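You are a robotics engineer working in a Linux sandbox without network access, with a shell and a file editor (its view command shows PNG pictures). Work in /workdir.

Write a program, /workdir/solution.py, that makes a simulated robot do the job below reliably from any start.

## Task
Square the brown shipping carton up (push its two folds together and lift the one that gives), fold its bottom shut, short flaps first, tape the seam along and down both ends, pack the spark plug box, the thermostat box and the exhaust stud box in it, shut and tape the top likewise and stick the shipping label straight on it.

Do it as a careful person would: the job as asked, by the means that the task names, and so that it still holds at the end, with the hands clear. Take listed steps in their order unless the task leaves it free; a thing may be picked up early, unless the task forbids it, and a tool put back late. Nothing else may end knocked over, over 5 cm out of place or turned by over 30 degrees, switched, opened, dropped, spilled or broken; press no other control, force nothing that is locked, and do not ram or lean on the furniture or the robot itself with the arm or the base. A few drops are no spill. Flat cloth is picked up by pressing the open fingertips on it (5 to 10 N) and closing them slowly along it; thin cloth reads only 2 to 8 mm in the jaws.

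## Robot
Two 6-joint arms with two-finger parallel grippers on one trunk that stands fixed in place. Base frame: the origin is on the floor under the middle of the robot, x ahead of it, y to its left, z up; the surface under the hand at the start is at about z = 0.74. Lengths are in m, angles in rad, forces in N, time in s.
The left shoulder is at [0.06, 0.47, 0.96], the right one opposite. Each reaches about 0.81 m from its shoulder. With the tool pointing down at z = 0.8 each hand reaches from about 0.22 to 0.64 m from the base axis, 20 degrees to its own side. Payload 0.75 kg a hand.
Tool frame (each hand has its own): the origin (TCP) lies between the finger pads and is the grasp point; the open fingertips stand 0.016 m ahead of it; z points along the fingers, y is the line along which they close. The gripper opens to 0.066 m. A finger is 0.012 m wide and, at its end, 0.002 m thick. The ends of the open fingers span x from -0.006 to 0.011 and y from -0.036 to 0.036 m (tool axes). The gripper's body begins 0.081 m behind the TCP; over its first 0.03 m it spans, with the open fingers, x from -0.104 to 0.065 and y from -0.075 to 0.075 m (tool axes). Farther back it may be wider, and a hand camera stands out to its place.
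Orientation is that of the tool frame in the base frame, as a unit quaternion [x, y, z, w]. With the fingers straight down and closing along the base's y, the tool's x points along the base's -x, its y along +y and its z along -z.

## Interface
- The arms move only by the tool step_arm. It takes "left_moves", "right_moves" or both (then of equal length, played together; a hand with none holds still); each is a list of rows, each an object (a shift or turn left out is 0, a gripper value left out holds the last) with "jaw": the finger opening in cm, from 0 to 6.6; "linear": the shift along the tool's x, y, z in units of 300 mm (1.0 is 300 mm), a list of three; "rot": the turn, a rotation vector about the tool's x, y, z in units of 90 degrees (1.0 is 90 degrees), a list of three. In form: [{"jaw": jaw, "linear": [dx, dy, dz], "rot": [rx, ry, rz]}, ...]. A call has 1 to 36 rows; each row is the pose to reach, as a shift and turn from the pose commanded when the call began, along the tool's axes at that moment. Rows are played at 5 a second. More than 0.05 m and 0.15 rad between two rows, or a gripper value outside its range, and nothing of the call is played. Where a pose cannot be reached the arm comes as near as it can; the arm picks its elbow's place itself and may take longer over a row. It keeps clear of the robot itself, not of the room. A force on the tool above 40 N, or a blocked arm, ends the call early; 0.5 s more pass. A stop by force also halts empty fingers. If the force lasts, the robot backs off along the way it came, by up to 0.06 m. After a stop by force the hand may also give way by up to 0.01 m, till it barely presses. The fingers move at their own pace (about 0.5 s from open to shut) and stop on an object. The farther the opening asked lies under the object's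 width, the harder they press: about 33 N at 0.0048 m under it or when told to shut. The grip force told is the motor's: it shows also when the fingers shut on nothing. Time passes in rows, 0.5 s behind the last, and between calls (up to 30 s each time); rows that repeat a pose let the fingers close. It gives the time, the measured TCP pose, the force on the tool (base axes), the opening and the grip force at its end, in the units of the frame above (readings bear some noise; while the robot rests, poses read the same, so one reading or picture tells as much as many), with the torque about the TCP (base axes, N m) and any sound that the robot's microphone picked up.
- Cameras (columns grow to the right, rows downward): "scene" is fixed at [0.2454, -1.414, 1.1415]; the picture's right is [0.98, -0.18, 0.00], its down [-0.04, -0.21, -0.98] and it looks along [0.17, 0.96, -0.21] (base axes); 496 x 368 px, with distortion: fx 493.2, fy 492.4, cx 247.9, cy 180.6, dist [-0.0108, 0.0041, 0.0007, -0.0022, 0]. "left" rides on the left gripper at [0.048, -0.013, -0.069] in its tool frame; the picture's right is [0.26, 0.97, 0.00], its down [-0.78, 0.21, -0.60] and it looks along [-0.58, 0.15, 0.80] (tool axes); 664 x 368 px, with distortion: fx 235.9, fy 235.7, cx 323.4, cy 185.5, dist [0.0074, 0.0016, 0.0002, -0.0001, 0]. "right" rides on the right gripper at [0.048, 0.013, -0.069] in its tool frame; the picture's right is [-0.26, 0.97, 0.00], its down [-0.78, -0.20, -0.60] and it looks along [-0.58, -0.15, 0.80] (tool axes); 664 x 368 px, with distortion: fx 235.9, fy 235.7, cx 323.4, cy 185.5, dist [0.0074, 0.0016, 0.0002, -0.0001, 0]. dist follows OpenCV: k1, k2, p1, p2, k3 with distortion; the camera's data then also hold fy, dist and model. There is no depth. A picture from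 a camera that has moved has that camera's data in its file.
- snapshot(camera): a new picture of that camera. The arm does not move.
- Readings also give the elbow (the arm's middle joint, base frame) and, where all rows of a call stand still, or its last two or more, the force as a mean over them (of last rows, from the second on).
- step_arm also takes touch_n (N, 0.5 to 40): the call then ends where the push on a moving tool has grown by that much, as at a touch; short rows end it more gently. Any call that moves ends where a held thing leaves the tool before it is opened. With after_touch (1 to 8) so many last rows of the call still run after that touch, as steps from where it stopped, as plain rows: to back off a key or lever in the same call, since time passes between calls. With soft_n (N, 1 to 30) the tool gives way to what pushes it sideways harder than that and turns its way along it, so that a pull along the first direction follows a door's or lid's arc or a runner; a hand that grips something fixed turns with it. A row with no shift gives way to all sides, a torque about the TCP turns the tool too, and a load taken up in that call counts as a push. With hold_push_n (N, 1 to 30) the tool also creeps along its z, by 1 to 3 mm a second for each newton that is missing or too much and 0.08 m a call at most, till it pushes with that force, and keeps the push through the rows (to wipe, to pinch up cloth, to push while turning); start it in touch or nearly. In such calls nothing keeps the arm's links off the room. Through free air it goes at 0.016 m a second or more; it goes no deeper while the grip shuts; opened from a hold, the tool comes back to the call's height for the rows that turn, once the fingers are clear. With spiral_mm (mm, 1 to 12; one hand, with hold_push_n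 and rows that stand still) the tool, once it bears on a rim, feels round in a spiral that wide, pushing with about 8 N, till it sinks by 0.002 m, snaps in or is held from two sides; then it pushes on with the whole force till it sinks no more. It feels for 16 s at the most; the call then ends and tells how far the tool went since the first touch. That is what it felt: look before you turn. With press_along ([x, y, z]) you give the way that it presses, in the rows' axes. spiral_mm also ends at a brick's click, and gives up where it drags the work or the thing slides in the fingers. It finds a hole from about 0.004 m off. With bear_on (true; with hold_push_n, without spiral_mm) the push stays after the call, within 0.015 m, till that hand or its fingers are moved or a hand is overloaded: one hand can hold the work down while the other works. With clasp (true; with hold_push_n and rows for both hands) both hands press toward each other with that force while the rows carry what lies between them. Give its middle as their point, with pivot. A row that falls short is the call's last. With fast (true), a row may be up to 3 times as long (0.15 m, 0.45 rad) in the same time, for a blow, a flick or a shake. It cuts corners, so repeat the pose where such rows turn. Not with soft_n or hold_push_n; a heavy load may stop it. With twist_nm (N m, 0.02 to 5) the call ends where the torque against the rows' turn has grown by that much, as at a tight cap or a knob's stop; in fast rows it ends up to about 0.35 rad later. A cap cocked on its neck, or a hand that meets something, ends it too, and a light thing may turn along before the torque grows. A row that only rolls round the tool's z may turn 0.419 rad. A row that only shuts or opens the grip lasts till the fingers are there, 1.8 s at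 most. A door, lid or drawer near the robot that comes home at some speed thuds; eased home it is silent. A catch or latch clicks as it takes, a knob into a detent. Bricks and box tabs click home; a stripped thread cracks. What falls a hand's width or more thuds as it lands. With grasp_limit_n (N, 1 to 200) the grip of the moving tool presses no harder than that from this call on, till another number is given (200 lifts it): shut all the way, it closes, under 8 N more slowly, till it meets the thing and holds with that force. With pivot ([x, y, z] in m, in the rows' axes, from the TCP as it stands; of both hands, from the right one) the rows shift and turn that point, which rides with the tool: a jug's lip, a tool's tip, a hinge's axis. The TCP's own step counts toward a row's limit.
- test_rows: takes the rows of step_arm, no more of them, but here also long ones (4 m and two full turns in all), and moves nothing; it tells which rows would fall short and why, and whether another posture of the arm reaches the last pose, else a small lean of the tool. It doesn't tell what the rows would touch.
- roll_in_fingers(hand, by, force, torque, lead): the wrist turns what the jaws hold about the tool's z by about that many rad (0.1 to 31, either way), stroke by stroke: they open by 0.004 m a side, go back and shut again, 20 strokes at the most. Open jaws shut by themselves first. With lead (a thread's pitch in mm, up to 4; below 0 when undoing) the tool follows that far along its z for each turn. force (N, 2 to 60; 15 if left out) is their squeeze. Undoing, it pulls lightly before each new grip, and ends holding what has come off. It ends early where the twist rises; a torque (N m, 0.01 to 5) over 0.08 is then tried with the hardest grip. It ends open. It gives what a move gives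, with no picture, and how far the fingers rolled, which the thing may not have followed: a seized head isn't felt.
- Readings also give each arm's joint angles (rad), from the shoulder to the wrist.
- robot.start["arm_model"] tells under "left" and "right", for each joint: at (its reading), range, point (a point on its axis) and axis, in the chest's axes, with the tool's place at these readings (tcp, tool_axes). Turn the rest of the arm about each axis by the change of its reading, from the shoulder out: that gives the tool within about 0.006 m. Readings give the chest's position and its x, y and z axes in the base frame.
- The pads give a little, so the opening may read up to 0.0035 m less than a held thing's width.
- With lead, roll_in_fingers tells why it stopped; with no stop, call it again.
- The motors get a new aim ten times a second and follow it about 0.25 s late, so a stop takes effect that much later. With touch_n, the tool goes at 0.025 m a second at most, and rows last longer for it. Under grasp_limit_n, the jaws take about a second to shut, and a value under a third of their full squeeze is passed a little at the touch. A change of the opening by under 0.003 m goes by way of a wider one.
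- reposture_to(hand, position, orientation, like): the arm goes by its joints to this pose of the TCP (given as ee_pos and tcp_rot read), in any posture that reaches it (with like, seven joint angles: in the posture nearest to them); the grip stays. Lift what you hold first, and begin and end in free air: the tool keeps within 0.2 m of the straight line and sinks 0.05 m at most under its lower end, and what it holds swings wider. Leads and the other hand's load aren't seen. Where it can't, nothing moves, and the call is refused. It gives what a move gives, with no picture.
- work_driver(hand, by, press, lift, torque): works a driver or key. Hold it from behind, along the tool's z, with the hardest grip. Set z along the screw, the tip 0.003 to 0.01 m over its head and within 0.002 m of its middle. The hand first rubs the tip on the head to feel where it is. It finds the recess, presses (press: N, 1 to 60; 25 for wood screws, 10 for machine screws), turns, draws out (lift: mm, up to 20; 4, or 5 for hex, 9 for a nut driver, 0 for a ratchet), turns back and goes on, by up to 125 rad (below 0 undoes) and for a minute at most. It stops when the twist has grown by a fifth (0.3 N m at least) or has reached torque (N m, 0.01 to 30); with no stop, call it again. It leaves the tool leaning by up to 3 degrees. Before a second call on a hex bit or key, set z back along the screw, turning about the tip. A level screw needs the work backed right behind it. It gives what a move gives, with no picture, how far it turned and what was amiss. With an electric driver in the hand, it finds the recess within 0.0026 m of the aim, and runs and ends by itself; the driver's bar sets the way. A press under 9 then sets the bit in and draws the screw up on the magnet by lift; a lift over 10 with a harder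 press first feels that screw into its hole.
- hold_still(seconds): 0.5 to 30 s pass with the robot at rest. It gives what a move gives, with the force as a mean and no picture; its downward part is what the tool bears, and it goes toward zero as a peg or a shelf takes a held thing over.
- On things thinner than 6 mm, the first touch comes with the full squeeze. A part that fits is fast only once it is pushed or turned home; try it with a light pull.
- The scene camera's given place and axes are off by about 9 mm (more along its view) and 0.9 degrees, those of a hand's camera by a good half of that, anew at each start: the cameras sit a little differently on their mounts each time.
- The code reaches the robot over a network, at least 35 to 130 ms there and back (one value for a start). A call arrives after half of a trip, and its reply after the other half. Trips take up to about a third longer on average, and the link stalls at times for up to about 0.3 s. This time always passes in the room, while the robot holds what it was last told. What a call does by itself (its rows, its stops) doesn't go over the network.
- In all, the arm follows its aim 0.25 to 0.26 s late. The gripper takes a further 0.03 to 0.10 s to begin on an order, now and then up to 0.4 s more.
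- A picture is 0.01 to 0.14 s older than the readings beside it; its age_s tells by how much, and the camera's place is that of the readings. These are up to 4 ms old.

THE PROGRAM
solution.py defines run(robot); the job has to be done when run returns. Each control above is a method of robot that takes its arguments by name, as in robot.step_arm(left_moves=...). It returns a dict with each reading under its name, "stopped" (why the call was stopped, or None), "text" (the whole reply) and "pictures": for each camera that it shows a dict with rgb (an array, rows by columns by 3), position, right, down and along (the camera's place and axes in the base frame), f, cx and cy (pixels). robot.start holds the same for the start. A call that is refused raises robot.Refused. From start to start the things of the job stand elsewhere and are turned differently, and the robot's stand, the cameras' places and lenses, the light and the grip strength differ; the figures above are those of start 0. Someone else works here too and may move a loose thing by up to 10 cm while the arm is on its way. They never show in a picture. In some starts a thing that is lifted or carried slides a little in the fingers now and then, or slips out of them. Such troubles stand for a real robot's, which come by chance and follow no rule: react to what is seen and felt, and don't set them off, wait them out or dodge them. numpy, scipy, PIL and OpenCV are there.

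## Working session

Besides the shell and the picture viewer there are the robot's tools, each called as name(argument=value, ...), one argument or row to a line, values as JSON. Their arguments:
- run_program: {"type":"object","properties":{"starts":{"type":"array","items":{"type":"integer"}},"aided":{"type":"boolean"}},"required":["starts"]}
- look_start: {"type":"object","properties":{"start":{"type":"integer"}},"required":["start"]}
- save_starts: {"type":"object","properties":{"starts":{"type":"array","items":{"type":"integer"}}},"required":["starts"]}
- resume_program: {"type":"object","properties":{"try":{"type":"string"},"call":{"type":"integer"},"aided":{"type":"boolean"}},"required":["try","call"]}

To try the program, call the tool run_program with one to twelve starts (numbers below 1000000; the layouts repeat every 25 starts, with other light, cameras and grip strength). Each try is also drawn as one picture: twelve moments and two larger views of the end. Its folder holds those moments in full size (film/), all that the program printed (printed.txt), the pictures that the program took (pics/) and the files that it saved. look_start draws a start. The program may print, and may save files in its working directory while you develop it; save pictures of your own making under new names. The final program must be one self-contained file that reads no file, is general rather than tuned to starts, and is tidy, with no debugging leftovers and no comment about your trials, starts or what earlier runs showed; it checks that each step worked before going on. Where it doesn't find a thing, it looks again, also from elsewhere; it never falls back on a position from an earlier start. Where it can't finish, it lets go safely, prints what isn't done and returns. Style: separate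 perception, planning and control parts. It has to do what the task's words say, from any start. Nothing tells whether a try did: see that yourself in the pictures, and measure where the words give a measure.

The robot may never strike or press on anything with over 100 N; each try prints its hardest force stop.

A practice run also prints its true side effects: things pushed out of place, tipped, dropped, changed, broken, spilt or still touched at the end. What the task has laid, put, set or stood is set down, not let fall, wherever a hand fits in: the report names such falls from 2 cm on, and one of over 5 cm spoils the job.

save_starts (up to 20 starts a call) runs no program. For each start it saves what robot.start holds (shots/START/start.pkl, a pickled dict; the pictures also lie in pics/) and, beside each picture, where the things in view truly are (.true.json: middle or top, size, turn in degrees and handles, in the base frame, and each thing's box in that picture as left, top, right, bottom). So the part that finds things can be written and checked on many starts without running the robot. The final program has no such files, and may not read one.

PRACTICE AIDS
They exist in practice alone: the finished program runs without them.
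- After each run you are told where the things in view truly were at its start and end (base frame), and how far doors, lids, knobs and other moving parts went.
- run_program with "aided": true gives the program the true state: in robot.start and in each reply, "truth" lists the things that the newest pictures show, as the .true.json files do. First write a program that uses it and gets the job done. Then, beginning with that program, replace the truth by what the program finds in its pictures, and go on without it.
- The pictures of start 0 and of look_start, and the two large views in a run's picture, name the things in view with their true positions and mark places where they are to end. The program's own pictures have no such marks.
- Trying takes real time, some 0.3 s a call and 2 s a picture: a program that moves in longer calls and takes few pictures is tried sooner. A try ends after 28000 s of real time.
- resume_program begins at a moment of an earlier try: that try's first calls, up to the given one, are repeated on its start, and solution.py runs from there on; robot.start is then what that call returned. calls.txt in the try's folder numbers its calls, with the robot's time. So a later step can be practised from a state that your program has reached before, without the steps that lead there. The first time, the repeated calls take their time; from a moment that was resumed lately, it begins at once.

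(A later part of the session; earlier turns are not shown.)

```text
truly, parts that move: brown shipping carton left bottom flap turns from 90 (shut) to 0 (open) degrees: 0 at the start, 0 to 151 on the way, 89.7 at the end; brown shipping carton front bottom flap turns from 90 (shut) to 0 (open) degrees: 0 at the start, -1.5 to 90.3 on the way, 90 at the end; brown shipping carton left wall turns from 90 (shut) to 0 (open) degrees: 2 at the start, 2 to 134 on the way, 88 at the end; brown shipping carton back bottom flap turns from 90 (shut) to 0 (open) degrees: 0 at the start, -13.5 to 90.4 on the way, 90 at the end; brown shipping carton right bottom flap turns from 90 (shut) to 0 (open) degrees: -0 at the start, -0 to 150.5 on the way, 89.7 at the end; brown shipping carton back wall turns from 90 (shut) to 0 (open) degrees: 178 at the start, 46 to 178 on the way, 92 at the end; brown shipping carton left top flap turns from 90 (shut) to 0 (open) degrees: 0 at the start, 0 to 150.9 on the way, 90.2 at the end; brown shipping carton right wall turns from 90 (shut) to 0 (open) degrees: 2 at the start, 2 to 134 on the way, 88 at the end
Trouble: the fingers missed the flap.

start 102: the program ran to its end; ended at 995 s after 484 calls; force stops 0; side effects: none; picture: runs/073_start102/film.png
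truly, at the start (base frame, m): brown shipping carton middle [0.416, -0.079, 0.742], turned -101.0 degrees; spark plug box middle [0.552, 0.275, 0.76], turned 171.0 degrees; brown shipping carton inside top [0.372, -0.07, 0.818], turned -101.0 degrees; thermostat box middle [0.351, 0.173, 0.76], turned 173.0 degrees; exhaust stud box middle [0.495, 0.115, 0.755], turned 145.0 degrees; shipping label middle [0.627, 0.085, 0.815], turned -66.0 degrees; brown shipping carton left bottom flap middle [0.34, -0.028, 0.748], turned to 0.0 degrees (shut 90.0, open 0.0); brown shipping carton front bottom flap middle [0.329, -0.061, 0.742], turned to 0.0 degrees (shut 90.0, open 0.0); brown shipping carton back bottom flap middle [0.299, -0.208, 0.751], turned to 0.0 degrees (shut 90.0, open 0.0); brown shipping carton left wall middle [0.423, -0.044, 0.748], turned to 2.0 degrees (shut 90.0, open 0.0); brown shipping carton back wall middle [0.387, -0.226, 0.751], turned to 178.0 degrees (shut 90.0, open 0.0); brown shipping carton right wall middle [0.38, -0.26, 0.744], turned to 2.0 degrees (shut 90.0, open 0.0); brown shipping carton left top flap middle [0.506, -0.061, 0.748], turned to 0.0 degrees (shut 90.0, open 0.0); brown shipping carton front top flap middle [0.503, -0.096, 0.742], turned to 0.0 degrees (shut 90.0, open 0.0); brown shipping carton back top flap middle [0.474, -0.243, 0.751], turned to 0.0 degrees (shut 90.0, open 0.0); label feeder middle [0.657, 0.099, 0.777], turned -66.0 degrees
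truly, at the end (base frame, m): brown shipping carton middle [0.428, -0.151, 0.792], turned -62.0 degrees; shipping label middle [0.375, -0.14, 0.845], turned -153.0 degrees; brown shipping carton right top flap middle [0.395, -0.255, 0.839], turned to 90.0 degrees (shut 90.0, open 0.0); brown shipping carton back top flap middle [0.329, -0.209, 0.843], turned to 89.9 degrees (shut 90.0, open 0.0); brown shipping carton right wall middle [0.413, -0.288, 0.792], turned to 87.9 degrees (shut 90.0, open 0.0); brown shipping carton back wall middle [0.295, -0.227, 0.792], turned to 92.1 degrees (shut 90.0, open 0.0); red tape gun middle [0.461, -0.537, 0.769], turned 11.0 degrees; brown shipping carton front top flap middle [0.395, -0.168, 0.843], turned to 90.3 degrees (shut 90.0, open 0.0); brown shipping carton left top flap middle [0.329, -0.123, 0.839], turned to 90.0 degrees (shut 90.0, open 0.0); brown shipping carton left wall middle [0.31, -0.09, 0.792], turned to 87.9 degrees (shut 90.0, open 0.0)
truly, parts that move: brown shipping carton left bottom flap turns from 90 (shut) to 0 (open) degrees: 0 at the start, 0 to 150.1 on the way, 89.7 at the end; brown shipping carton front bottom flap turns from 90 (shut) to 0 (open) degrees: 0 at the start, -1.5 to 90.4 on the way, 90 at the end; brown shipping carton back bottom flap turns from 90 (shut) to 0 (open) degrees: 0 at the start, -14.7 to 90.3 on the way, 90 at the end; brown shipping carton left wall turns from 90 (shut) to 0 (open) degrees: 2 at the start, 2 to 131.9 on the way, 87.9 at the end; brown shipping carton back wall turns from 90 (shut) to 0 (open) degrees: 178 at the start, 48.1 to 178 on the way, 92.1 at the end; brown shipping carton right wall turns from 90 (shut) to 0 (open) degrees: 2 at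 the start, 2 to 131.9 on the way, 87.9 at the end; brown shipping carton left top flap turns from 90 (shut) to 0 (open) degrees: 0 at the start, 0 to 150.3 on the way, 90 at the end; brown shipping carton front top flap turns from 90 (shut) to 0 (open) degrees: 0 at the start, -100.1 to 90.3 on the way, 90.3 at the end

start 104: the program ran to its end; ended at 1228 s after 627 calls; force stops 3, the hardest at 40 N; side effects: none; picture: runs/073_start104/film.png
truly, at the start (base frame, m): brown shipping carton middle [0.477, -0.172, 0.742], turned -87.0 degrees; spark plug box middle [0.452, 0.231, 0.76], turned -10.0 degrees; brown shipping carton inside top [0.432, -0.175, 0.818], turned -87.0 degrees; thermostat box middle [0.55, -0.018, 0.76], turned -78.0 degrees; exhaust stud box middle [0.444, 0.059, 0.755], turned -145.0 degrees; shipping label middle [0.533, 0.13, 0.815], turned -90.0 degrees; brown shipping carton left bottom flap middle [0.39, -0.142, 0.748], turned to 0.0 degrees (shut 90.0, open 0.0); brown shipping carton front bottom flap middle [0.388, -0.177, 0.742], turned to 0.0 degrees (shut 90.0, open 0.0); brown shipping carton back bottom flap middle [0.397, -0.327, 0.751], turned to 0.0 degrees (shut 90.0, open 0.0); brown shipping carton left wall middle [0.474, -0.137, 0.748], turned to 2.0 degrees (shut 90.0, open 0.0); brown shipping carton back wall middle [0.485, -0.322, 0.751], turned to 178.0 degrees (shut 90.0, open 0.0); brown shipping carton left top flap middle [0.559, -0.132, 0.748], turned to 0.0 degrees (shut 90.0, open 0.0); brown shipping carton front top flap middle [0.565, -0.167, 0.742], turned to 0.0 degrees (shut 90.0, open 0.0); brown shipping carton back top flap middle [0.574, -0.316, 0.751],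 turned to 0.0 degrees (shut 90.0, open 0.0); label feeder middle [0.566, 0.13, 0.777], turned -90.0 degrees; red tape gun middle [0.404, -0.536, 0.769], turned 10.0 degrees
truly, at the end (base frame, m): brown shipping carton middle [0.433, -0.136, 0.792], turned -58.0 degrees; shipping label middle [0.392, -0.148, 0.845], turned -148.0 degrees; brown shipping carton right top flap middle [0.408, -0.242, 0.839], turned to 90.0 degrees (shut 90.0, open 0.0); brown shipping carton back top flap middle [0.338, -0.202, 0.843], turned to 89.8 degrees (shut 90.0, open 0.0); red tape gun middle [0.418, -0.531, 0.769], turned 12.0 degrees; brown shipping carton right wall middle [0.429, -0.274, 0.792], turned to 88.0 degrees (shut 90.0, open 0.0); brown shipping carton back wall middle [0.306, -0.223, 0.792], turned to 92.0 degrees (shut 90.0, open 0.0); brown shipping carton front top flap middle [0.401, -0.157, 0.843], turned to 90.3 degrees (shut 90.0, open 0.0); brown shipping carton left top flap middle [0.331, -0.117, 0.839], turned to 90.6 degrees (shut 90.0, open 0.0); brown shipping carton front bottom flap middle [0.401, -0.157, 0.742], turned to 90.0 degrees (shut 90.0, open 0.0); brown shipping carton left wall middle [0.31, -0.085, 0.792], turned to 88.0 degrees (shut 90.0, open 0.0)
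truly, parts that move: brown shipping carton left bottom flap turns from 90 (shut) to 0 (open) degrees: 0 at the start, 0 to 150.6 on the way, 89.7 at the end; brown shipping carton front bottom flap turns from 90 (shut) to 0 (open) degrees: 0 at the start, -1.7 to 90.3 on the way, 90 at the end; brown shipping carton back bottom flap turns from 90 (shut) to 0 (open) degrees: 0 at the start, -14.9 to 90.3 on the way, 90 at the end; brown shipping carton left wall turns from 90 (shut) to 0 (open) degrees: 2 at the start, 2 to 132.2 on the way, 88 at the end; brown shipping carton back wall turns from 90 (shut) to 0 (open) degrees: 178 at the start, 47.8 to 178 on the way, 92 at the end; brown shipping carton left top flap turns from 90 (shut) to 0 (open) degrees: 0 at the start, 0 to 150.5 on the way, 90.6 at the end; brown shipping carton front top flap turns from 90 (shut) to 0 (open) degrees: 0 at the start, -102.3 to 90.4 on the way, 90.3 at the end; brown shipping carton back top flap turns from 90 (shut) to 0 (open) degrees: 0 at the start, -101.2 to 90.3 on the way, 89.8 at the end
Trouble: stopped in row 7 (right hand): the force on the tool passed its limit at 40 N (the readings are from after the stop); the commanded pose is now the measured one.
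Trouble: stopped in row 6 (right hand): the force on the tool passed its limit at 40 N (the readings are from after the stop); the commanded pose is now the measured one.
Trouble: stopped in row 6 (right hand): the force on the tool passed its limit at 40 N (the readings are from after the stop); the commanded pose is now the measured one.

start 106: the program ran to its end; ended at 2063 s after 999 calls; force stops 0; side effects: none; picture: runs/073_start106/film.png
truly, at the start (base frame, m): brown shipping carton middle [0.439, -0.249, 0.742], turned -129.0 degrees; spark plug box middle [0.405, -0.044, 0.76], turned -76.0 degrees; brown shipping carton inside top [0.404, -0.221, 0.818], turned -129.0 degrees; thermostat box middle [0.449, 0.09, 0.76], turned -90.0 degrees; exhaust stud box middle [0.379, 0.2, 0.755], turned 91.0 degrees; shipping label middle [0.546, -0.047, 0.815], turned -70.0 degrees; brown shipping carton back bottom flap middle [0.275, -0.31, 0.751], turned to 0.0 degrees (shut 90.0, open 0.0); brown shipping carton back wall middle [0.345, -0.366, 0.751], turned to 178.0 degrees (shut 90.0, open 0.0); brown shipping carton front bottom flap middle [0.369, -0.193, 0.742], turned to 0.0 degrees (shut 90.0, open 0.0); brown shipping carton left bottom flap middle [0.395, -0.168, 0.748], turned to 0.0 degrees (shut 90.0, open 0.0); brown shipping carton left wall middle [0.461, -0.222, 0.748], turned to 2.0 degrees (shut 90.0, open 0.0); brown shipping carton right bottom flap middle [0.256, -0.34, 0.744], turned to -0.0 degrees (shut 90.0, open 0.0); brown shipping carton back top flap middle [0.414, -0.421, 0.751], turned to 0.0 degrees (shut 90.0, open 0.0); brown shipping carton front top flap middle [0.508, -0.305, 0.742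], turned to 0.0 degrees (shut 90.0, open 0.0); brown shipping carton left top flap middle [0.527, -0.275, 0.748], turned to 0.0 degrees (shut 90.0, open 0.0); label feeder middle [0.577, -0.036, 0.777], turned -70.0 degrees
truly, at the end (base frame, m): brown shipping carton middle [0.44, 0.082, 0.792], turned -89.0 degrees; shipping label middle [0.398, 0.067, 0.845], turned 2.0 degrees; brown shipping carton left top flap middle [0.363, 0.152, 0.839], turned to 89.9 degrees (shut 90.0, open 0.0); brown shipping carton left wall middle [0.362, 0.19, 0.792], turned to 87.9 degrees (shut 90.0, open 0.0); red tape gun middle [0.412, -0.639, 0.769], turned 8.0 degrees; brown shipping carton back top flap middle [0.325, 0.075, 0.843], turned to 89.7 degrees (shut 90.0, open 0.0); brown shipping carton front top flap middle [0.402, 0.081, 0.843], turned to 90.2 degrees (shut 90.0, open 0.0); brown shipping carton back wall middle [0.287, 0.074, 0.792], turned to 92.1 degrees (shut 90.0, open 0.0)
truly, parts that move: brown shipping carton back bottom flap turns from 90 (shut) to 0 (open) degrees: 0 at the start, -12.9 to 90.4 on the way, 90 at the end; brown shipping carton back wall turns from 90 (shut) to 0 (open) degrees: 178 at the start, 46.3 to 178 on the way, 92.1 at the end; brown shipping carton front bottom flap turns from 90 (shut) to 0 (open) degrees: 0 at the start, -1.5 to 90.3 on the way, 90 at the end; brown shipping carton left bottom flap turns from 90 (shut) to 0 (open) degrees: 0 at the start, 0 to 152 on the way, 89.7 at the end; brown shipping carton left wall turns from 90 (shut) to 0 (open) degrees: 2 at the start, 2 to 133.7 on the way, 87.9 at the end; brown shipping carton right bottom flap turns from 90 (shut) to 0 (open) degrees: -0 at the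 start, -0 to 151.1 on the way, 89.7 at the end; brown shipping carton back top flap turns from 90 (shut) to 0 (open) degrees: 0 at the start, -102.2 to 90.3 on the way, 89.7 at the end; brown shipping carton front top flap turns from 90 (shut) to 0 (open) degrees: 0 at the start, -101.8 to 90.3 on the way, 90.2 at the end
Trouble: the tape does not cover the seam and both ends.
Trouble: the tape does not cover the seam and both ends.
Trouble: the tape does not cover the seam and both ends.

start 109: the program ran to its end; ended at 1203 s after 565 calls; force stops 1, the hardest at 40 N; side effects: none; picture: runs/073_start109/film.png
truly, at the start (base frame, m): brown shipping carton middle [0.449, -0.11, 0.742], turned -104.0 degrees; spark plug box middle [0.405, 0.102, 0.76], turned 18.0 degrees; brown shipping carton inside top [0.405, -0.099, 0.818], turned -104.0 degrees; thermostat box middle [0.402, 0.28, 0.76], turned 118.0 degrees; exhaust stud box middle [0.497, 0.11, 0.755], turned 32.0 degrees; shipping label middle [0.667, 0.119, 0.815], turned -90.0 degrees; brown shipping carton back bottom flap middle [0.326, -0.234, 0.751], turned to 0.0 degrees (shut 90.0, open 0.0); brown shipping carton back wall middle [0.412, -0.256, 0.751], turned to 178.0 degrees (shut 90.0, open 0.0); brown shipping carton front bottom flap middle [0.363, -0.088, 0.742], turned to 0.0 degrees (shut 90.0, open 0.0); brown shipping carton left bottom flap middle [0.375, -0.055, 0.748], turned to 0.0 degrees (shut 90.0, open 0.0); brown shipping carton right wall middle [0.403, -0.29, 0.744], turned to 2.0 degrees (shut 90.0, open 0.0); brown shipping carton left wall middle [0.457, -0.076, 0.748], turned to 2.0 degrees (shut 90.0, open 0.0); brown shipping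 carton back top flap middle [0.498, -0.278, 0.751], turned to 0.0 degrees (shut 90.0, open 0.0); brown shipping carton front top flap middle [0.535, -0.132, 0.742], turned to 0.0 degrees (shut 90.0, open 0.0); brown shipping carton left top flap middle [0.54, -0.097, 0.748], turned to 0.0 degrees (shut 90.0, open 0.0); label feeder middle [0.7, 0.119, 0.777], turned -90.0 degrees
truly, at the end (base frame, m): brown shipping carton middle [0.452, -0.151, 0.792], turned -62.0 degrees; shipping label middle [0.413, -0.157, 0.845], turned -152.0 degrees; brown shipping carton right top flap middle [0.42, -0.255, 0.839], turned to 90.0 degrees (shut 90.0, open 0.0); brown shipping carton back top flap middle [0.353, -0.21, 0.843], turned to 89.9 degrees (shut 90.0, open 0.0); brown shipping carton right wall middle [0.439, -0.288, 0.792], turned to 88.0 degrees (shut 90.0, open 0.0); brown shipping carton back wall middle [0.319, -0.229, 0.792], turned to 92.0 degrees (shut 90.0, open 0.0); red tape gun middle [0.473, -0.48, 0.769], turned 6.0 degrees; brown shipping carton front top flap middle [0.418, -0.169, 0.843], turned to 90.3 degrees (shut 90.0, open 0.0)
truly, parts that move: brown shipping carton back bottom flap turns from 90 (shut) to 0 (open) degrees: 0 at the start, -10.4 to 90.3 on the way, 90 at the end; brown shipping carton back wall turns from 90 (shut) to 0 (open) degrees: 178 at the start, 47.1 to 178 on the way, 92 at the end; brown shipping carton front bottom flap turns from 90 (shut) to 0 (open) degrees: 0 at the start, -1.5 to 90.3 on the way, 90 at the end; brown shipping carton left bottom flap turns from 90 (shut) to 0 (open) degrees: 0 at the start, 0 to 151.3 on the way, 89.7 at the end; brown shipping carton right wall turns from 90 (shut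) to 0 (open) degrees: 2 at the start, 2 to 132.9 on the way, 88 at the end; brown shipping carton left wall turns from 90 (shut) to 0 (open) degrees: 2 at the start, 2 to 132.9 on the way, 88 at the end; brown shipping carton back top flap turns from 90 (shut) to 0 (open) degrees: 0 at the start, -100.4 to 90.4 on the way, 89.9 at the end; brown shipping carton front top flap turns from 90 (shut) to 0 (open) degrees: 0 at the start, -104.9 to 90.4 on the way, 90.3 at the end
Trouble: the fingers missed the flap.
Trouble: the fingers missed the flap.
Trouble: stopped in row 7 (right hand): the force on the tool passed its limit at 40 N (the readings are from after the stop); the commanded pose is now the measured one.

start 111: the program ran to its end; ended at 1041 s after 516 calls; force stops 0; side effects: none; picture: runs/073_start111/film.png
truly, at the start (base frame, m): spark plug box middle [0.306, 0.112, 0.76], turned 92.0 degrees; brown shipping carton inside top [0.322, -0.156, 0.818], turned -63.0 degrees; thermostat box middle [0.369, 0.272, 0.76], turned 39.0 degrees; exhaust stud box middle [0.399, 0.055, 0.755], turned 11.0 degrees; shipping label middle [0.533, 0.076, 0.815], turned -64.0 degrees; brown shipping carton left wall middle [0.345, -0.105, 0.748], turned to 2.0 degrees (shut 90.0, open 0.0); brown shipping carton back wall middle [0.43, -0.269, 0.751], turned to 178.0 degrees (shut 90.0, open 0.0); brown shipping carton front bottom flap middle [0.282, -0.177, 0.742], turned to 0.0 degrees (shut 90.0, open 0.0); brown shipping carton left bottom flap middle [0.27, -0.144, 0.748], turned to 0.0 degrees (shut 90.0, open 0.0); brown shipping carton front top flap middle [0.44, -0.095, 0.742], turned to 0.0 degrees (shut 90.0,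 open 0.0); brown shipping carton left top flap middle [0.421, -0.066, 0.748], turned to 0.0 degrees (shut 90.0, open 0.0); brown shipping carton back bottom flap middle [0.351, -0.31, 0.751], turned to 0.0 degrees (shut 90.0, open 0.0); brown shipping carton back top flap middle [0.509, -0.229, 0.751], turned to 0.0 degrees (shut 90.0, open 0.0); brown shipping carton right wall middle [0.446, -0.301, 0.744], turned to 2.0 degrees (shut 90.0, open 0.0); brown shipping carton right bottom flap middle [0.37, -0.339, 0.744], turned to -0.0 degrees (shut 90.0, open 0.0); brown shipping carton right top flap middle [0.521, -0.262, 0.744], turned to -0.0 degrees (shut 90.0, open 0.0)
truly, at the end (base frame, m): brown shipping carton middle [0.424, -0.13, 0.792], turned -59.0 degrees; shipping label middle [0.373, -0.12, 0.845], turned -150.0 degrees; brown shipping carton right top flap middle [0.395, -0.236, 0.839], turned to 90.0 degrees (shut 90.0, open 0.0); brown shipping carton back top flap middle [0.327, -0.194, 0.843], turned to 89.8 degrees (shut 90.0, open 0.0); brown shipping carton right wall middle [0.416, -0.268, 0.792], turned to 87.9 degrees (shut 90.0, open 0.0); red tape gun middle [0.416, -0.539, 0.769], turned 13.0 degrees; brown shipping carton back wall middle [0.294, -0.213, 0.792], turned to 92.1 degrees (shut 90.0, open 0.0); brown shipping carton front top flap middle [0.391, -0.15, 0.843], turned to 90.3 degrees (shut 90.0, open 0.0)
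truly, parts that move: brown shipping carton left wall turns from 90 (shut) to 0 (open) degrees: 2 at the start, 2 to 132.7 on the way, 87.9 at the end; brown shipping carton back wall turns from 90 (shut) to 0 (open) degrees: 178 at the start, 47.3 to 178 on the way, 92.1 at the end; brown shipping carton front bottom flap turns from 90 (shut) to 0 (open) degrees: 0 at the start, -2.1 to 90.3 on the way, 90 at the end; brown shipping carton left bottom flap turns from 90 (shut) to 0 (open) degrees: 0 at the start, 0 to 151 on the way, 89.7 at the end; brown shipping carton front top flap turns from 90 (shut) to 0 (open) degrees: 0 at the start, -103.3 to 90.3 on the way, 90.3 at the end; brown shipping carton left top flap turns from 90 (shut) to 0 (open) degrees: 0 at the start, 0 to 149.9 on the way, 90 at the end; brown shipping carton back bottom flap turns from 90 (shut) to 0 (open) degrees: 0 at the start, -14.8 to 90.4 on the way, 90 at the end; brown shipping carton back top flap turns from 90 (shut) to 0 (open) degrees: 0 at the start, -102.3 to 90.3 on the way, 89.8 at the end

start 114: the program ran to its end; ended at 1268 s after 619 calls; force stops 4, the hardest at 40 N; side effects: none; picture: runs/073_start114/film.png
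truly, at the start (base frame, m): brown shipping carton middle [0.38, -0.102, 0.742], turned -72.0 degrees; spark plug box middle [0.412, 0.134, 0.76], turned -172.0 degrees; brown shipping carton inside top [0.338, -0.117, 0.818], turned -72.0 degrees; thermostat box middle [0.337, 0.244, 0.76], turned -13.0 degrees; exhaust stud box middle [0.561, 0.061, 0.755], turned 36.0 degrees; shipping label middle [0.55, 0.197, 0.815], turned -88.0 degrees; label feeder middle [0.583, 0.198, 0.777], turned -88.0 degrees; brown shipping carton left bottom flap middle [0.288, -0.096, 0.748], turned to 0.0 degrees (shut 90.0, open 0.0); brown shipping carton left wall middle [0.369, -0.069, 0.748], turned to 2.0 degrees (shut 90.0, open 0.0); brown shipping carton front bottom flap middle [0.296, -0.131, 0.742], turned to 0.0 degrees (shut 90.0, open 0.0); brown shipping carton left top flap middle [0.449, -0.042, 0.748], turned to 0.0 degrees (shut 90.0, open 0.0); brown shipping carton front top flap middle [0.464, -0.074, 0.742], turned to 0.0 degrees (shut 90.0, open 0.0); brown shipping carton back bottom flap middle [0.343, -0.273, 0.751], turned to 0.0 degrees (shut 90.0, open 0.0); brown shipping carton back wall middle [0.427, -0.245, 0.751], turned to 178.0 degrees (shut 90.0, open 0.0); brown shipping carton back top flap middle [0.512, -0.216, 0.751], turned to 0.0 degrees (shut 90.0, open 0.0)
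truly, at the end (base frame, m): brown shipping carton middle [0.43, -0.152, 0.792], turned -61.0 degrees; shipping label middle [0.389, -0.162, 0.845], turned -153.0 degrees; brown shipping carton right top flap middle [0.399, -0.257, 0.838], turned to 91.3 degrees (shut 90.0, open 0.0); brown shipping carton back top flap middle [0.332, -0.213, 0.843], turned to 89.9 degrees (shut 90.0, open 0.0); brown shipping carton right wall middle [0.419, -0.29, 0.792], turned to 87.4 degrees (shut 90.0, open 0.0); red tape gun middle [0.411, -0.486, 0.769], turned 10.0 degrees; brown shipping carton back wall middle [0.299, -0.232, 0.792], turned to 92.6 degrees (shut 90.0, open 0.0); brown shipping carton front top flap middle [0.397, -0.17, 0.843], turned to 90.3 degrees (shut 90.0, open 0.0); brown shipping carton left top flap middle [0.33, -0.127, 0.839], turned to 90.3 degrees (shut 90.0, open 0.0); brown shipping carton front bottom flap middle [0.397, -0.17, 0.742], turned to 90.0 degrees (shut 90.0, open 0.0); brown shipping carton left wall middle [0.31, -0.094, 0.792], turned to 87.4 degrees (shut 90.0, open 0.0); label feeder middle [0.583, 0.198, 0.777], turned -88.0 degrees
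truly, parts that move: brown shipping carton left bottom flap turns from 90 (shut) to 0 (open) degrees: 0 at the start, 0 to 151.4 on the way, 89.7 at the end; brown shipping carton left wall turns from 90 (shut) to 0 (open) degrees: 2 at the start, 2 to 131.1 on the way, 87.4 at the end; brown shipping carton front bottom flap turns from 90 (shut) to 0 (open) degrees: 0 at the start, -1.5 to 90.4 on the way, 90 at the end; brown shipping carton left top flap turns from 90 (shut) to 0 (open) degrees: 0 at the start, 0 to 149.9 on the way, 90.3 at the end; brown shipping carton front top flap turns from 90 (shut) to 0 (open) degrees: 0 at the start, -101.1 to 90.4 on the way, 90.3 at the end; brown shipping carton back bottom flap turns from 90 (shut) to 0 (open) degrees: 0 at the start, -9.9 to 90.3 on the way, 90 at the end; brown shipping carton back wall turns from 90 (shut) to 0 (open) degrees: 178 at the start, 48.9 to 178 on the way, 92.6 at the end; brown shipping carton back top flap turns from 90 (shut) to 0 (open) degrees: 0 at the start, -103.5 to 90.4 on the way, 89.9 at the end
Trouble: the left hand has lost its hold.
Trouble: stopped in row 7 (right hand): the force on the tool passed its limit at 40 N (the readings are from after the stop); the commanded pose is now the measured one.
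Trouble: stopped in row 6 (right hand): the force on the tool passed its limit at 40 N (the readings are from after the stop); the commanded pose is now the measured one.
Trouble: stopped in row 6 (right hand): the force on the tool passed its limit at 40 N (the readings are from after the stop); the commanded pose is now the measured one.
Trouble: stopped in row 7 (right hand): the force on the tool passed its limit at 40 N (the readings are from after the stop); the commanded pose is now the measured one.
```

```bash
cd /workdir; cp solution.py /tmp/solution_073.py; cp -r src /tmp/src_073; ls runs/073_start91 runs/073_start91/film; ls runs/073_start91/pics | tail -4
```

```text
runs/073_start91:
calls.txt
film
film.png
pics
printed.txt
solution.py

runs/073_start91/film:
00_0s.png
01_40s.png
02_102s.png
03_136s.png
04_201s.png
05_287s.png
06_401s.png
07_562s.png
08_773s.png
09_907s.png
10_1061s.png
11_1236s.png
645_right.json
645_right.png
663_right.json
663_right.png
```

```bash
cd /workdir; head -3 runs/073_start114/calls.txt | cut -c1-200; for s in 91 94 97 104 109 114; do echo "== $s"; grep -i -n "stop\|limit" runs/073_start$s/calls.txt | cut -c1-140 | head -8; done; ls runs/073_start114/pics | grep png | tr '\n' ' '; cat runs/073_start114/pics/$(ls runs/073_start114/pics | grep json | head -1) | cut -c1-600
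```

```text
1 3.6 s step_arm
2 3.8 s snapshot
3 3.9 s snapshot
== 91
== 94
== 97
== 104
== 109
== 114
000_left.png 000_right.png 000_scene.png 002_left.png 003_right.png 006_left.png 007_right.png 010_left.png 012_left.png 015_left.png 017_left.png 020_left.png 022_left.png 025_right.png 027_right.png 030_right.png 033_right.png 035_right.png 038_right.png 041_left.png 042_right.png 045_left.png 049_left.png 066_left.png 068_left.png 083_left.png 085_left.png 103_left.png 104_right.png 106_left.png 118_left.png 119_right.png 121_left.png 148_left.png 149_right.png 151_left.png 162_left.png 163_right.png 166_left.png 167_right.png 169_left.png 185_left.png 186_right.png 188_left.png 197_left.png 198_right.png 200_left.png 209_left.png 210_right.png 212_right.png 216_right.png 229_left.png 232_left.png 238_left.png 246_left.png 249_left.png 251_left.png 253_left.png 285_right.png 287_left.png 288_right.png 290_left.png 291_right.png 293_left.png 303_left.png 304_right.png 307_left.png 316_left.png 317_right.png 319_left.png 321_left.png 326_left.png 336_left.png 338_left.png 341_left.png 347_left.png 359_left.png 361_left.png 364_left.png 371_left.png 385_left.png 387_left.png 401_left.png 402_right.png 404_left.png 414_left.png 415_right.png 417_left.png 432_left.png 433_right.png 435_left.png 446_left.png 447_right.png 449_left.png 463_left.png 464_right.png 466_left.png 476_left.png 477_right.png 479_left.png 493_left.png 494_right.png 496_left.png 503_left.png 504_right.png 506_left.png 516_left.png 517_right.png 520_left.png 534_left.png 535_right.png 537_left.png 547_left.png 548_right.png 552_left.png 563_left.png 564_right.png 566_right.png 568_right.png 582_left.png 587_left.png 593_left.png 600_left.png 603_left.png 605_left.png 607_left.png 639_right.png 641_left.png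 642_right.png 644_left.png 645_right.png 647_left.png 656_right.png 657_right.png 674_right.png {"position": [0.3174, 0.1903, 1.048], "right": [-0.2533, 0.9673, 0.0124], "down": [0.7819, 0.1971, 0.5915], "along": [0.5696, 0.1596, -0.8062], "f": 235.9, "cx": 323.4, "cy": 185.5, "fy": 235.7, "dist": [0.0074, 0.0016, 0.0002, -0.0001, 0], "model": "radial", "age_s": 0.052}
```

```bash
cd /workdir; cat > dev/pm.py <<'E'
import sys,cv2,glob,numpy as np
# usage: pm.py cols scale run:start:n,n,n ...
cols=int(sys.argv[1]);sc=float(sys.argv[2]);ims=[]
for a in sys.argv[3:]:
    r,s,ns=a.split(':')
    for n in ns.split(','):
        f=glob.glob('/workdir/runs/%s_start%s/pics/%03d_*t.png'%(r,s,int(n)))[0];im=cv2.imread(f)[:,110:560]
        im=cv2.resize((255*(im/255.)**.75).astype(np.uint8),None,fx=sc,fy=sc,interpolation=cv2.INTER_AREA if sc<1 else cv2.INTER_CUBIC)
        cv2.putText(im,'%s:%s'%(s,f.split('/')[-1][:5]),(3,14),0,.5,(0,255,255),1);ims.append(im)
ims+=[0*ims[0]]*(-len(ims)%cols)
cv2.imwrite('/tmp/v.png',np.vstack([np.hstack(ims[i:i+cols]) for i in range(0,len(ims),cols)]))
E
python3 dev/pm.py 4 0.8 073:114:385,401,402,414,415,432,446,447; sed -n 384,418p runs/073_start114/calls.txt | awk '{printf "%s:%s%s ",$1,$2,substr($4,1,2)}'
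```

```text
384:781.8st 385:781.9sn 386:782.0sn 387:785.9st 388:786.0sn 389:787.7st 390:788.5st 391:789.5st 392:790.3st 393:792.0st 394:793.8st 395:795.5st 396:797.1st 397:800.2st 398:800.3sn 399:800.4sn 400:807.8st 401:808.0sn 402:809.7st 403:810.5st 404:816.1st 405:817.0st 406:817.8st 407:820.5st 408:821.7st 409:822.8st 410:829.4st 411:832.6st 412:834.2st 413:837.6st 414:837.7sn 415:837.8sn 416:841.9st 417:842.0sn 418:843.7st 
```

View /tmp/v.png

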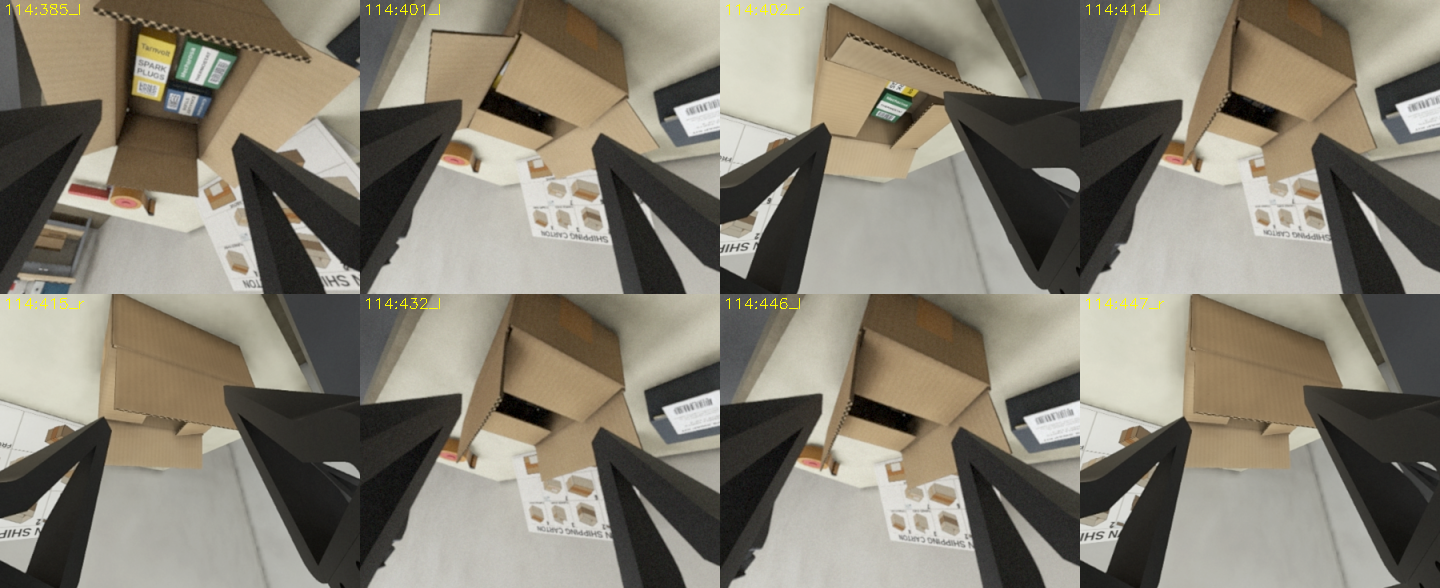

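```bash
cd /workdir; for d in runs/071_start4[3-7] runs/072_start*; do echo -n "${d: -2} "; sed -n '/DONE pack the thermo/,/DONE fold the long flaps of the top/p' $d/out.txt | grep -E "swing (158|0|100)|carton" | tail -n +2 | sed -E 's/^\[[0-9]+ ([0-9]+)s\] (swing [0-9]+|carton) \([^)]*\) t[0-9]+ (sk[0-9]+) fl ([-0-9,]+).*/\1 \2 \3 \4 |/' | tr '\n' ' ' | cut -c1-260; echo; done; sed -n '/DONE fold the short flaps of the top/,/DONE fold the long flaps of the top/p' runs/072_start68/out.txt | cut -c1-170;  sed -n '/DONE fold the short flaps of the top/,/DONE fold the long flaps of the top/p' runs/072_start73/out.txt | cut -c1-170
```

```text
43 724 carton sk92 -51,90,-52,91 | 737 swing 0 sk92 -2,90,-2,91 | 740 swing 100 sk92 90,90,87,91 | 753 carton sk93 48,90,45,91 | 

45 970 carton sk92 -53,90,-52,84 | 983 swing 0 sk92 -4,90,-4,84 | 986 swing 100 sk92 90,90,78,90 | 1000 carton sk92 48,90,36,88 | 

46 744 carton sk92 -53,86,-51,90 | 761 swing 0 sk92 -7,86,0,90 | 764 swing 100 sk92 90,90,87,90 | 777 carton sk92 48,88,46,90 | 

47 783 carton sk92 -53,88,-52,91 | 796 swing 0 sk92 -3,88,-4,91 | 798 swing 100 sk92 88,90,84,91 | 812 carton sk92 47,89,43,91 | 

68 706 carton sk92 -52,90,-52,80 | 719 swing 0 sk92 -3,90,-4,80 | 728 carton sk92 6,90,-18,80 | 752 swing 158 sk92 6,151,-18,150 | 767 carton sk92 6,92,-18,90 | 778 swing 0 sk92 6,92,0,90 | 781 swing 100 sk92 90,92,88,90 | 794 carton sk92 48,92,46,90 | 

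73 704 carton sk92 -52,91,-53,90 | 718 swing 0 sk92 -2,91,-4,90 | 720 swing 100 sk92 90,91,87,90 | 734 carton sk92 48,91,45,90 | 

74 736 carton sk93 -53,91,-51,91 | 748 swing 0 sk93 -5,91,-2,91 | 751 swing 100 sk93 90,91,84,91 | 765 carton sk93 47,91,43,91 | 

75 710 carton sk92 -51,90,-51,90 | 721 swing 0 sk92 -4,90,-2,90 | 724 swing 100 sk92 88,90,84,90 | 738 carton sk92 49,90,43,90 | 

76 805 carton sk92 -53,86,-51,91 | 818 swing 0 sk92 -5,86,-3,91 | 821 swing 100 sk92 90,90,83,91 | 834 carton sk92 47,88,42,91 | 

78 730 carton sk92 -53,90,-52,90 | 743 swing 0 sk92 -2,90,-3,90 | 745 swing 100 sk92 90,90,83,90 | 759 carton sk92 47,90,42,90 | 

80 685 carton sk92 -54,91,-53,90 | 696 swing 0 sk92 -2,91,-4,90 | 699 swing 100 sk92 90,91,89,90 | 712 carton sk93 48,91,46,90 | 

81 780 carton sk92 -52,90,-51,90 | 792 swing 0 sk92 -4,90,-3,90 | 795 swing 100 sk92 90,90,83,90 | 808 carton sk92 48,90,42,90 | 

83 683 carton sk92 -52,90,-52,91 | 694 swing 0 sk92 -5,90,-3,90 | 697 swing 100 sk92 90,90,86,90 | 711 carton sk92 48,90,45,90 | 

85 1145 carton sk92 -53,91,-52,90 | 1158 swing 0 sk92 -4,91,-3,90 | 1161 swing 100 sk92 89,91,86,90 | 1174 carton sk92 46,91,44,90 | 

88 752 carton sk92 -52,91,-52,90 | 764 swing 0 sk92 -6,91,-2,90 | 767 swing 100 sk92 90,91,83,90 | 780 carton sk92 48,91,41,90 | 

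89 711 carton sk93 -55,91,-53,91 | 723 swing 0 sk93 -6,91,-3,91 | 726 swing 100 sk93 90,91,84,91 | 739 carton sk93 46,91,42,91 | 

[371 706s] DONE fold the short flaps of the top cpu 1 12:09:33
[372 708s] CHECKPOINT 11 708.4
[379 719s] swing 0 (364,-2,792 -74) t0 sk92 fl -3,90,-4,80 l lag -6,-3,-3 F 20,-11,-5 r lag 4,-1,3 F -8,-15,-1
[380 721s] !! stopped in row 7 (right hand) the force on the tool passed its limit at 42 N (the readings are from after the stop); the commanded pose is n
[380 721s] TROUBLE Blocked('stopped in row 7 (right hand): the force on the tool passed its limit at 42 N (th play:2217<move:2221<swing_flaps:2773<fold_long_flaps:2804<gu
[385 728s] carton (362,7,792 -72) t0 sk92 fl 6,90,-18,80 err 2,1,0.5 sk 0 fl -2,0,5,10 mm 0.014
[394 748s] swing 90 (362,7,792 -72) t0 sk92 fl 6,90,-18,82 l lag 1,6,-4 F 8,-13,-5 r lag 1,0,1 F 15,14,-3
[397 752s] swing 158 (362,7,793 -71) t0 sk92 fl 6,151,-18,150 l lag -2,10,-9 F 13,-18,-2 r lag 2,-9,-10 F 1,7,8
[399 762s] swing 70 (362,8,792 -72) t0 sk92 fl 6,92,-18,90 l lag 2,4,-2 F 10,-13,-4 r lag -1,0,2 F 13,15,-4
[403 767s] carton (362,7,792 -72) t0 sk92 fl 6,92,-18,90 err 2,2,0.3 sk 0 fl -2,-2,3,0 mm 0.019
[410 778s] swing 0 (362,8,792 -72) t0 sk92 fl 6,92,0,90 l lag -1,-1,3 F 16,-7,-5 r lag 1,1,0 F -5,-14,0
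[411 781s] swing 100 (360,7,792 -71) t0 sk92 fl 90,92,88,90 l lag 0,-1,-5 F 4,0,7 r lag 2,-2,-4 F -4,-7,7
[413 790s] swing 40 (360,7,792 -71) t0 sk92 fl 48,92,46,90 l lag -2,-1,-1 F -13,9,2 r lag 0,0,2 F 7,16,-3
[417 794s] carton (360,7,792 -71) t0 sk92 fl 48,92,46,90 err 1,1,0.2 sk 0 fl -3,-2,2,0 mm 0.037
[417 794s] DONE fold the long flaps of the top cpu 7 12:12:22
[370 704s] DONE fold the short flaps of the top cpu 1 12:08:03
[371 707s] CHECKPOINT 11 706.9
[378 718s] swing 0 (364,9,792 -79) t0 sk92 fl -2,91,-4,90 l lag -6,-2,1 F 21,-9,-4 r lag 3,-1,0 F -7,-15,0
[379 720s] swing 100 (364,9,792 -79) t0 sk92 fl 90,91,87,90 l lag -5,3,-6 F 5,0,9 r lag 2,-2,-5 F -3,-2,9
[381 729s] swing 40 (364,9,792 -79) t0 sk92 fl 48,91,45,90 l lag 0,4,-1 F -14,10,1 r lag -3,1,-1 F 6,16,-4
[385 734s] carton (364,9,792 -79) t0 sk92 fl 48,91,45,90 err 3,1,1.1 sk -1 fl 0,-1,3,0 mm 0.031
[385 734s] DONE fold the long flaps of the top cpu 1 12:09:13
```

```bash
cd /workdir; for d in runs/071_start4[56] runs/072_start{68,76,73}; do echo "${d: -2} "; sed -n '/DONE pack the thermo/,/DONE fold the short flaps of the top/p' $d/out.txt | grep -E "swing|carton" | cut -c1-130; grep "packed" $d/out.txt | cut -c1-140; done; python3 dev/pm.py 3 1.05 073:114:402,433,464,494,504,503
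```

```text
45 
[475 952s] swing 90 (364,-3,792 -74) t0 sk92 fl -53,89,-52,92 l lag -3,0,-5 F -8,12,8 r lag 3,-6,0 F 12,14,2
[478 956s] swing 158 (364,0,793 -75) t0 sk92 fl -53,151,-52,146 l lag -3,6,-10 F -3,-2,-5 r lag 8,-8,2 F -16,-10,0
[480 966s] swing 70 (364,0,792 -75) t0 sk92 fl -53,90,-52,84 l lag -2,-3,2 F 10,-13,-3 r lag 3,-1,12 F 13,13,-5
[484 970s] carton (364,0,792 -75) t0 sk92 fl -53,90,-52,84 err 1,0,0.3 sk -1 fl 1,0,-4,6 mm 0.024
46 
[378 725s] swing 90 (366,-1,792 -76) t0 sk92 fl -53,85,-51,88 l lag -2,3,-6 F 5,-5,10 r lag 4,-6,-6 F 0,4,9
[381 729s] swing 158 (366,-2,793 -76) t0 sk92 fl -53,144,-51,151 l lag 0,7,-7 F -4,-1,-6 r lag 8,-15,-6 F 10,21,3
[383 739s] swing 70 (367,-4,792 -77) t0 sk92 fl -53,86,-51,90 l lag -1,0,-2 F 11,-15,-3 r lag 1,0,9 F 12,11,-4
[387 744s] carton (367,-4,792 -77) t0 sk92 fl -53,86,-51,90 err 2,-2,0.4 sk -1 fl -1,4,-2,0 mm 0.053
68 
[362 686s] swing 90 (366,-9,792 -74) t0 sk92 fl -52,82,-52,79 l lag -15,2,-13 F 13,-12,1 r lag 1,-5,-6 F -2,2,6
[365 691s] swing 158 (364,-2,793 -74) t0 sk92 fl -52,150,-52,132 l lag -15,23,-32 F 10,-25,12 r lag 7,-12,-1 F 0,11,0
[367 701s] swing 70 (363,-2,792 -74) t0 sk92 fl -52,90,-52,80 l lag -8,1,-3 F 10,-13,-3 r lag 0,0,11 F 12,14,-4
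[371 706s] carton (363,-2,792 -74) t0 sk92 fl -52,90,-52,80 err 1,2,0.3 sk -1 fl 0,-1,-2,10 mm 0.026
76 
[410 787s] swing 90 (364,-4,792 -75) t0 sk92 fl -53,86,-51,84 l lag -5,2,-6 F 5,-4,10 r lag 1,-4,-4 F 3,6,9
[413 791s] swing 158 (365,-5,793 -75) t0 sk92 fl -53,144,-51,151 l lag 2,8,-9 F -8,2,4 r lag 7,-14,-5 F 10,25,-2
[415 801s] swing 70 (366,-6,792 -76) t0 sk92 fl -53,86,-51,91 l lag -1,-1,-3 F 12,-13,-4 r lag -1,0,1 F 15,14,-3
[419 805s] carton (366,-6,792 -76) t0 sk92 fl -53,86,-51,91 err 1,1,0.4 sk -1 fl 1,4,-3,-1 mm 0.018
73 
[361 685s] swing 90 (362,5,792 -78) t0 sk92 fl -52,83,-53,80 l lag -6,-2,-6 F 10,-7,-2 r lag 1,-4,-8 F 10,12,0
[364 690s] swing 158 (363,6,793 -79) t0 sk92 fl -52,151,-53,150 l lag 3,8,-6 F 6,-15,-4 r lag 7,-8,-6 F -4,2,-6
[366 700s] swing 70 (364,8,792 -79) t0 sk92 fl -52,91,-53,90 l lag 1,0,1 F 9,-12,-4 r lag 0,0,-2 F 13,13,-4
[370 704s] carton (363,8,792 -79) t0 sk92 fl -52,91,-53,90 err 3,3,0.5 sk -2 fl 0,-1,-1,0 mm 0.029
```

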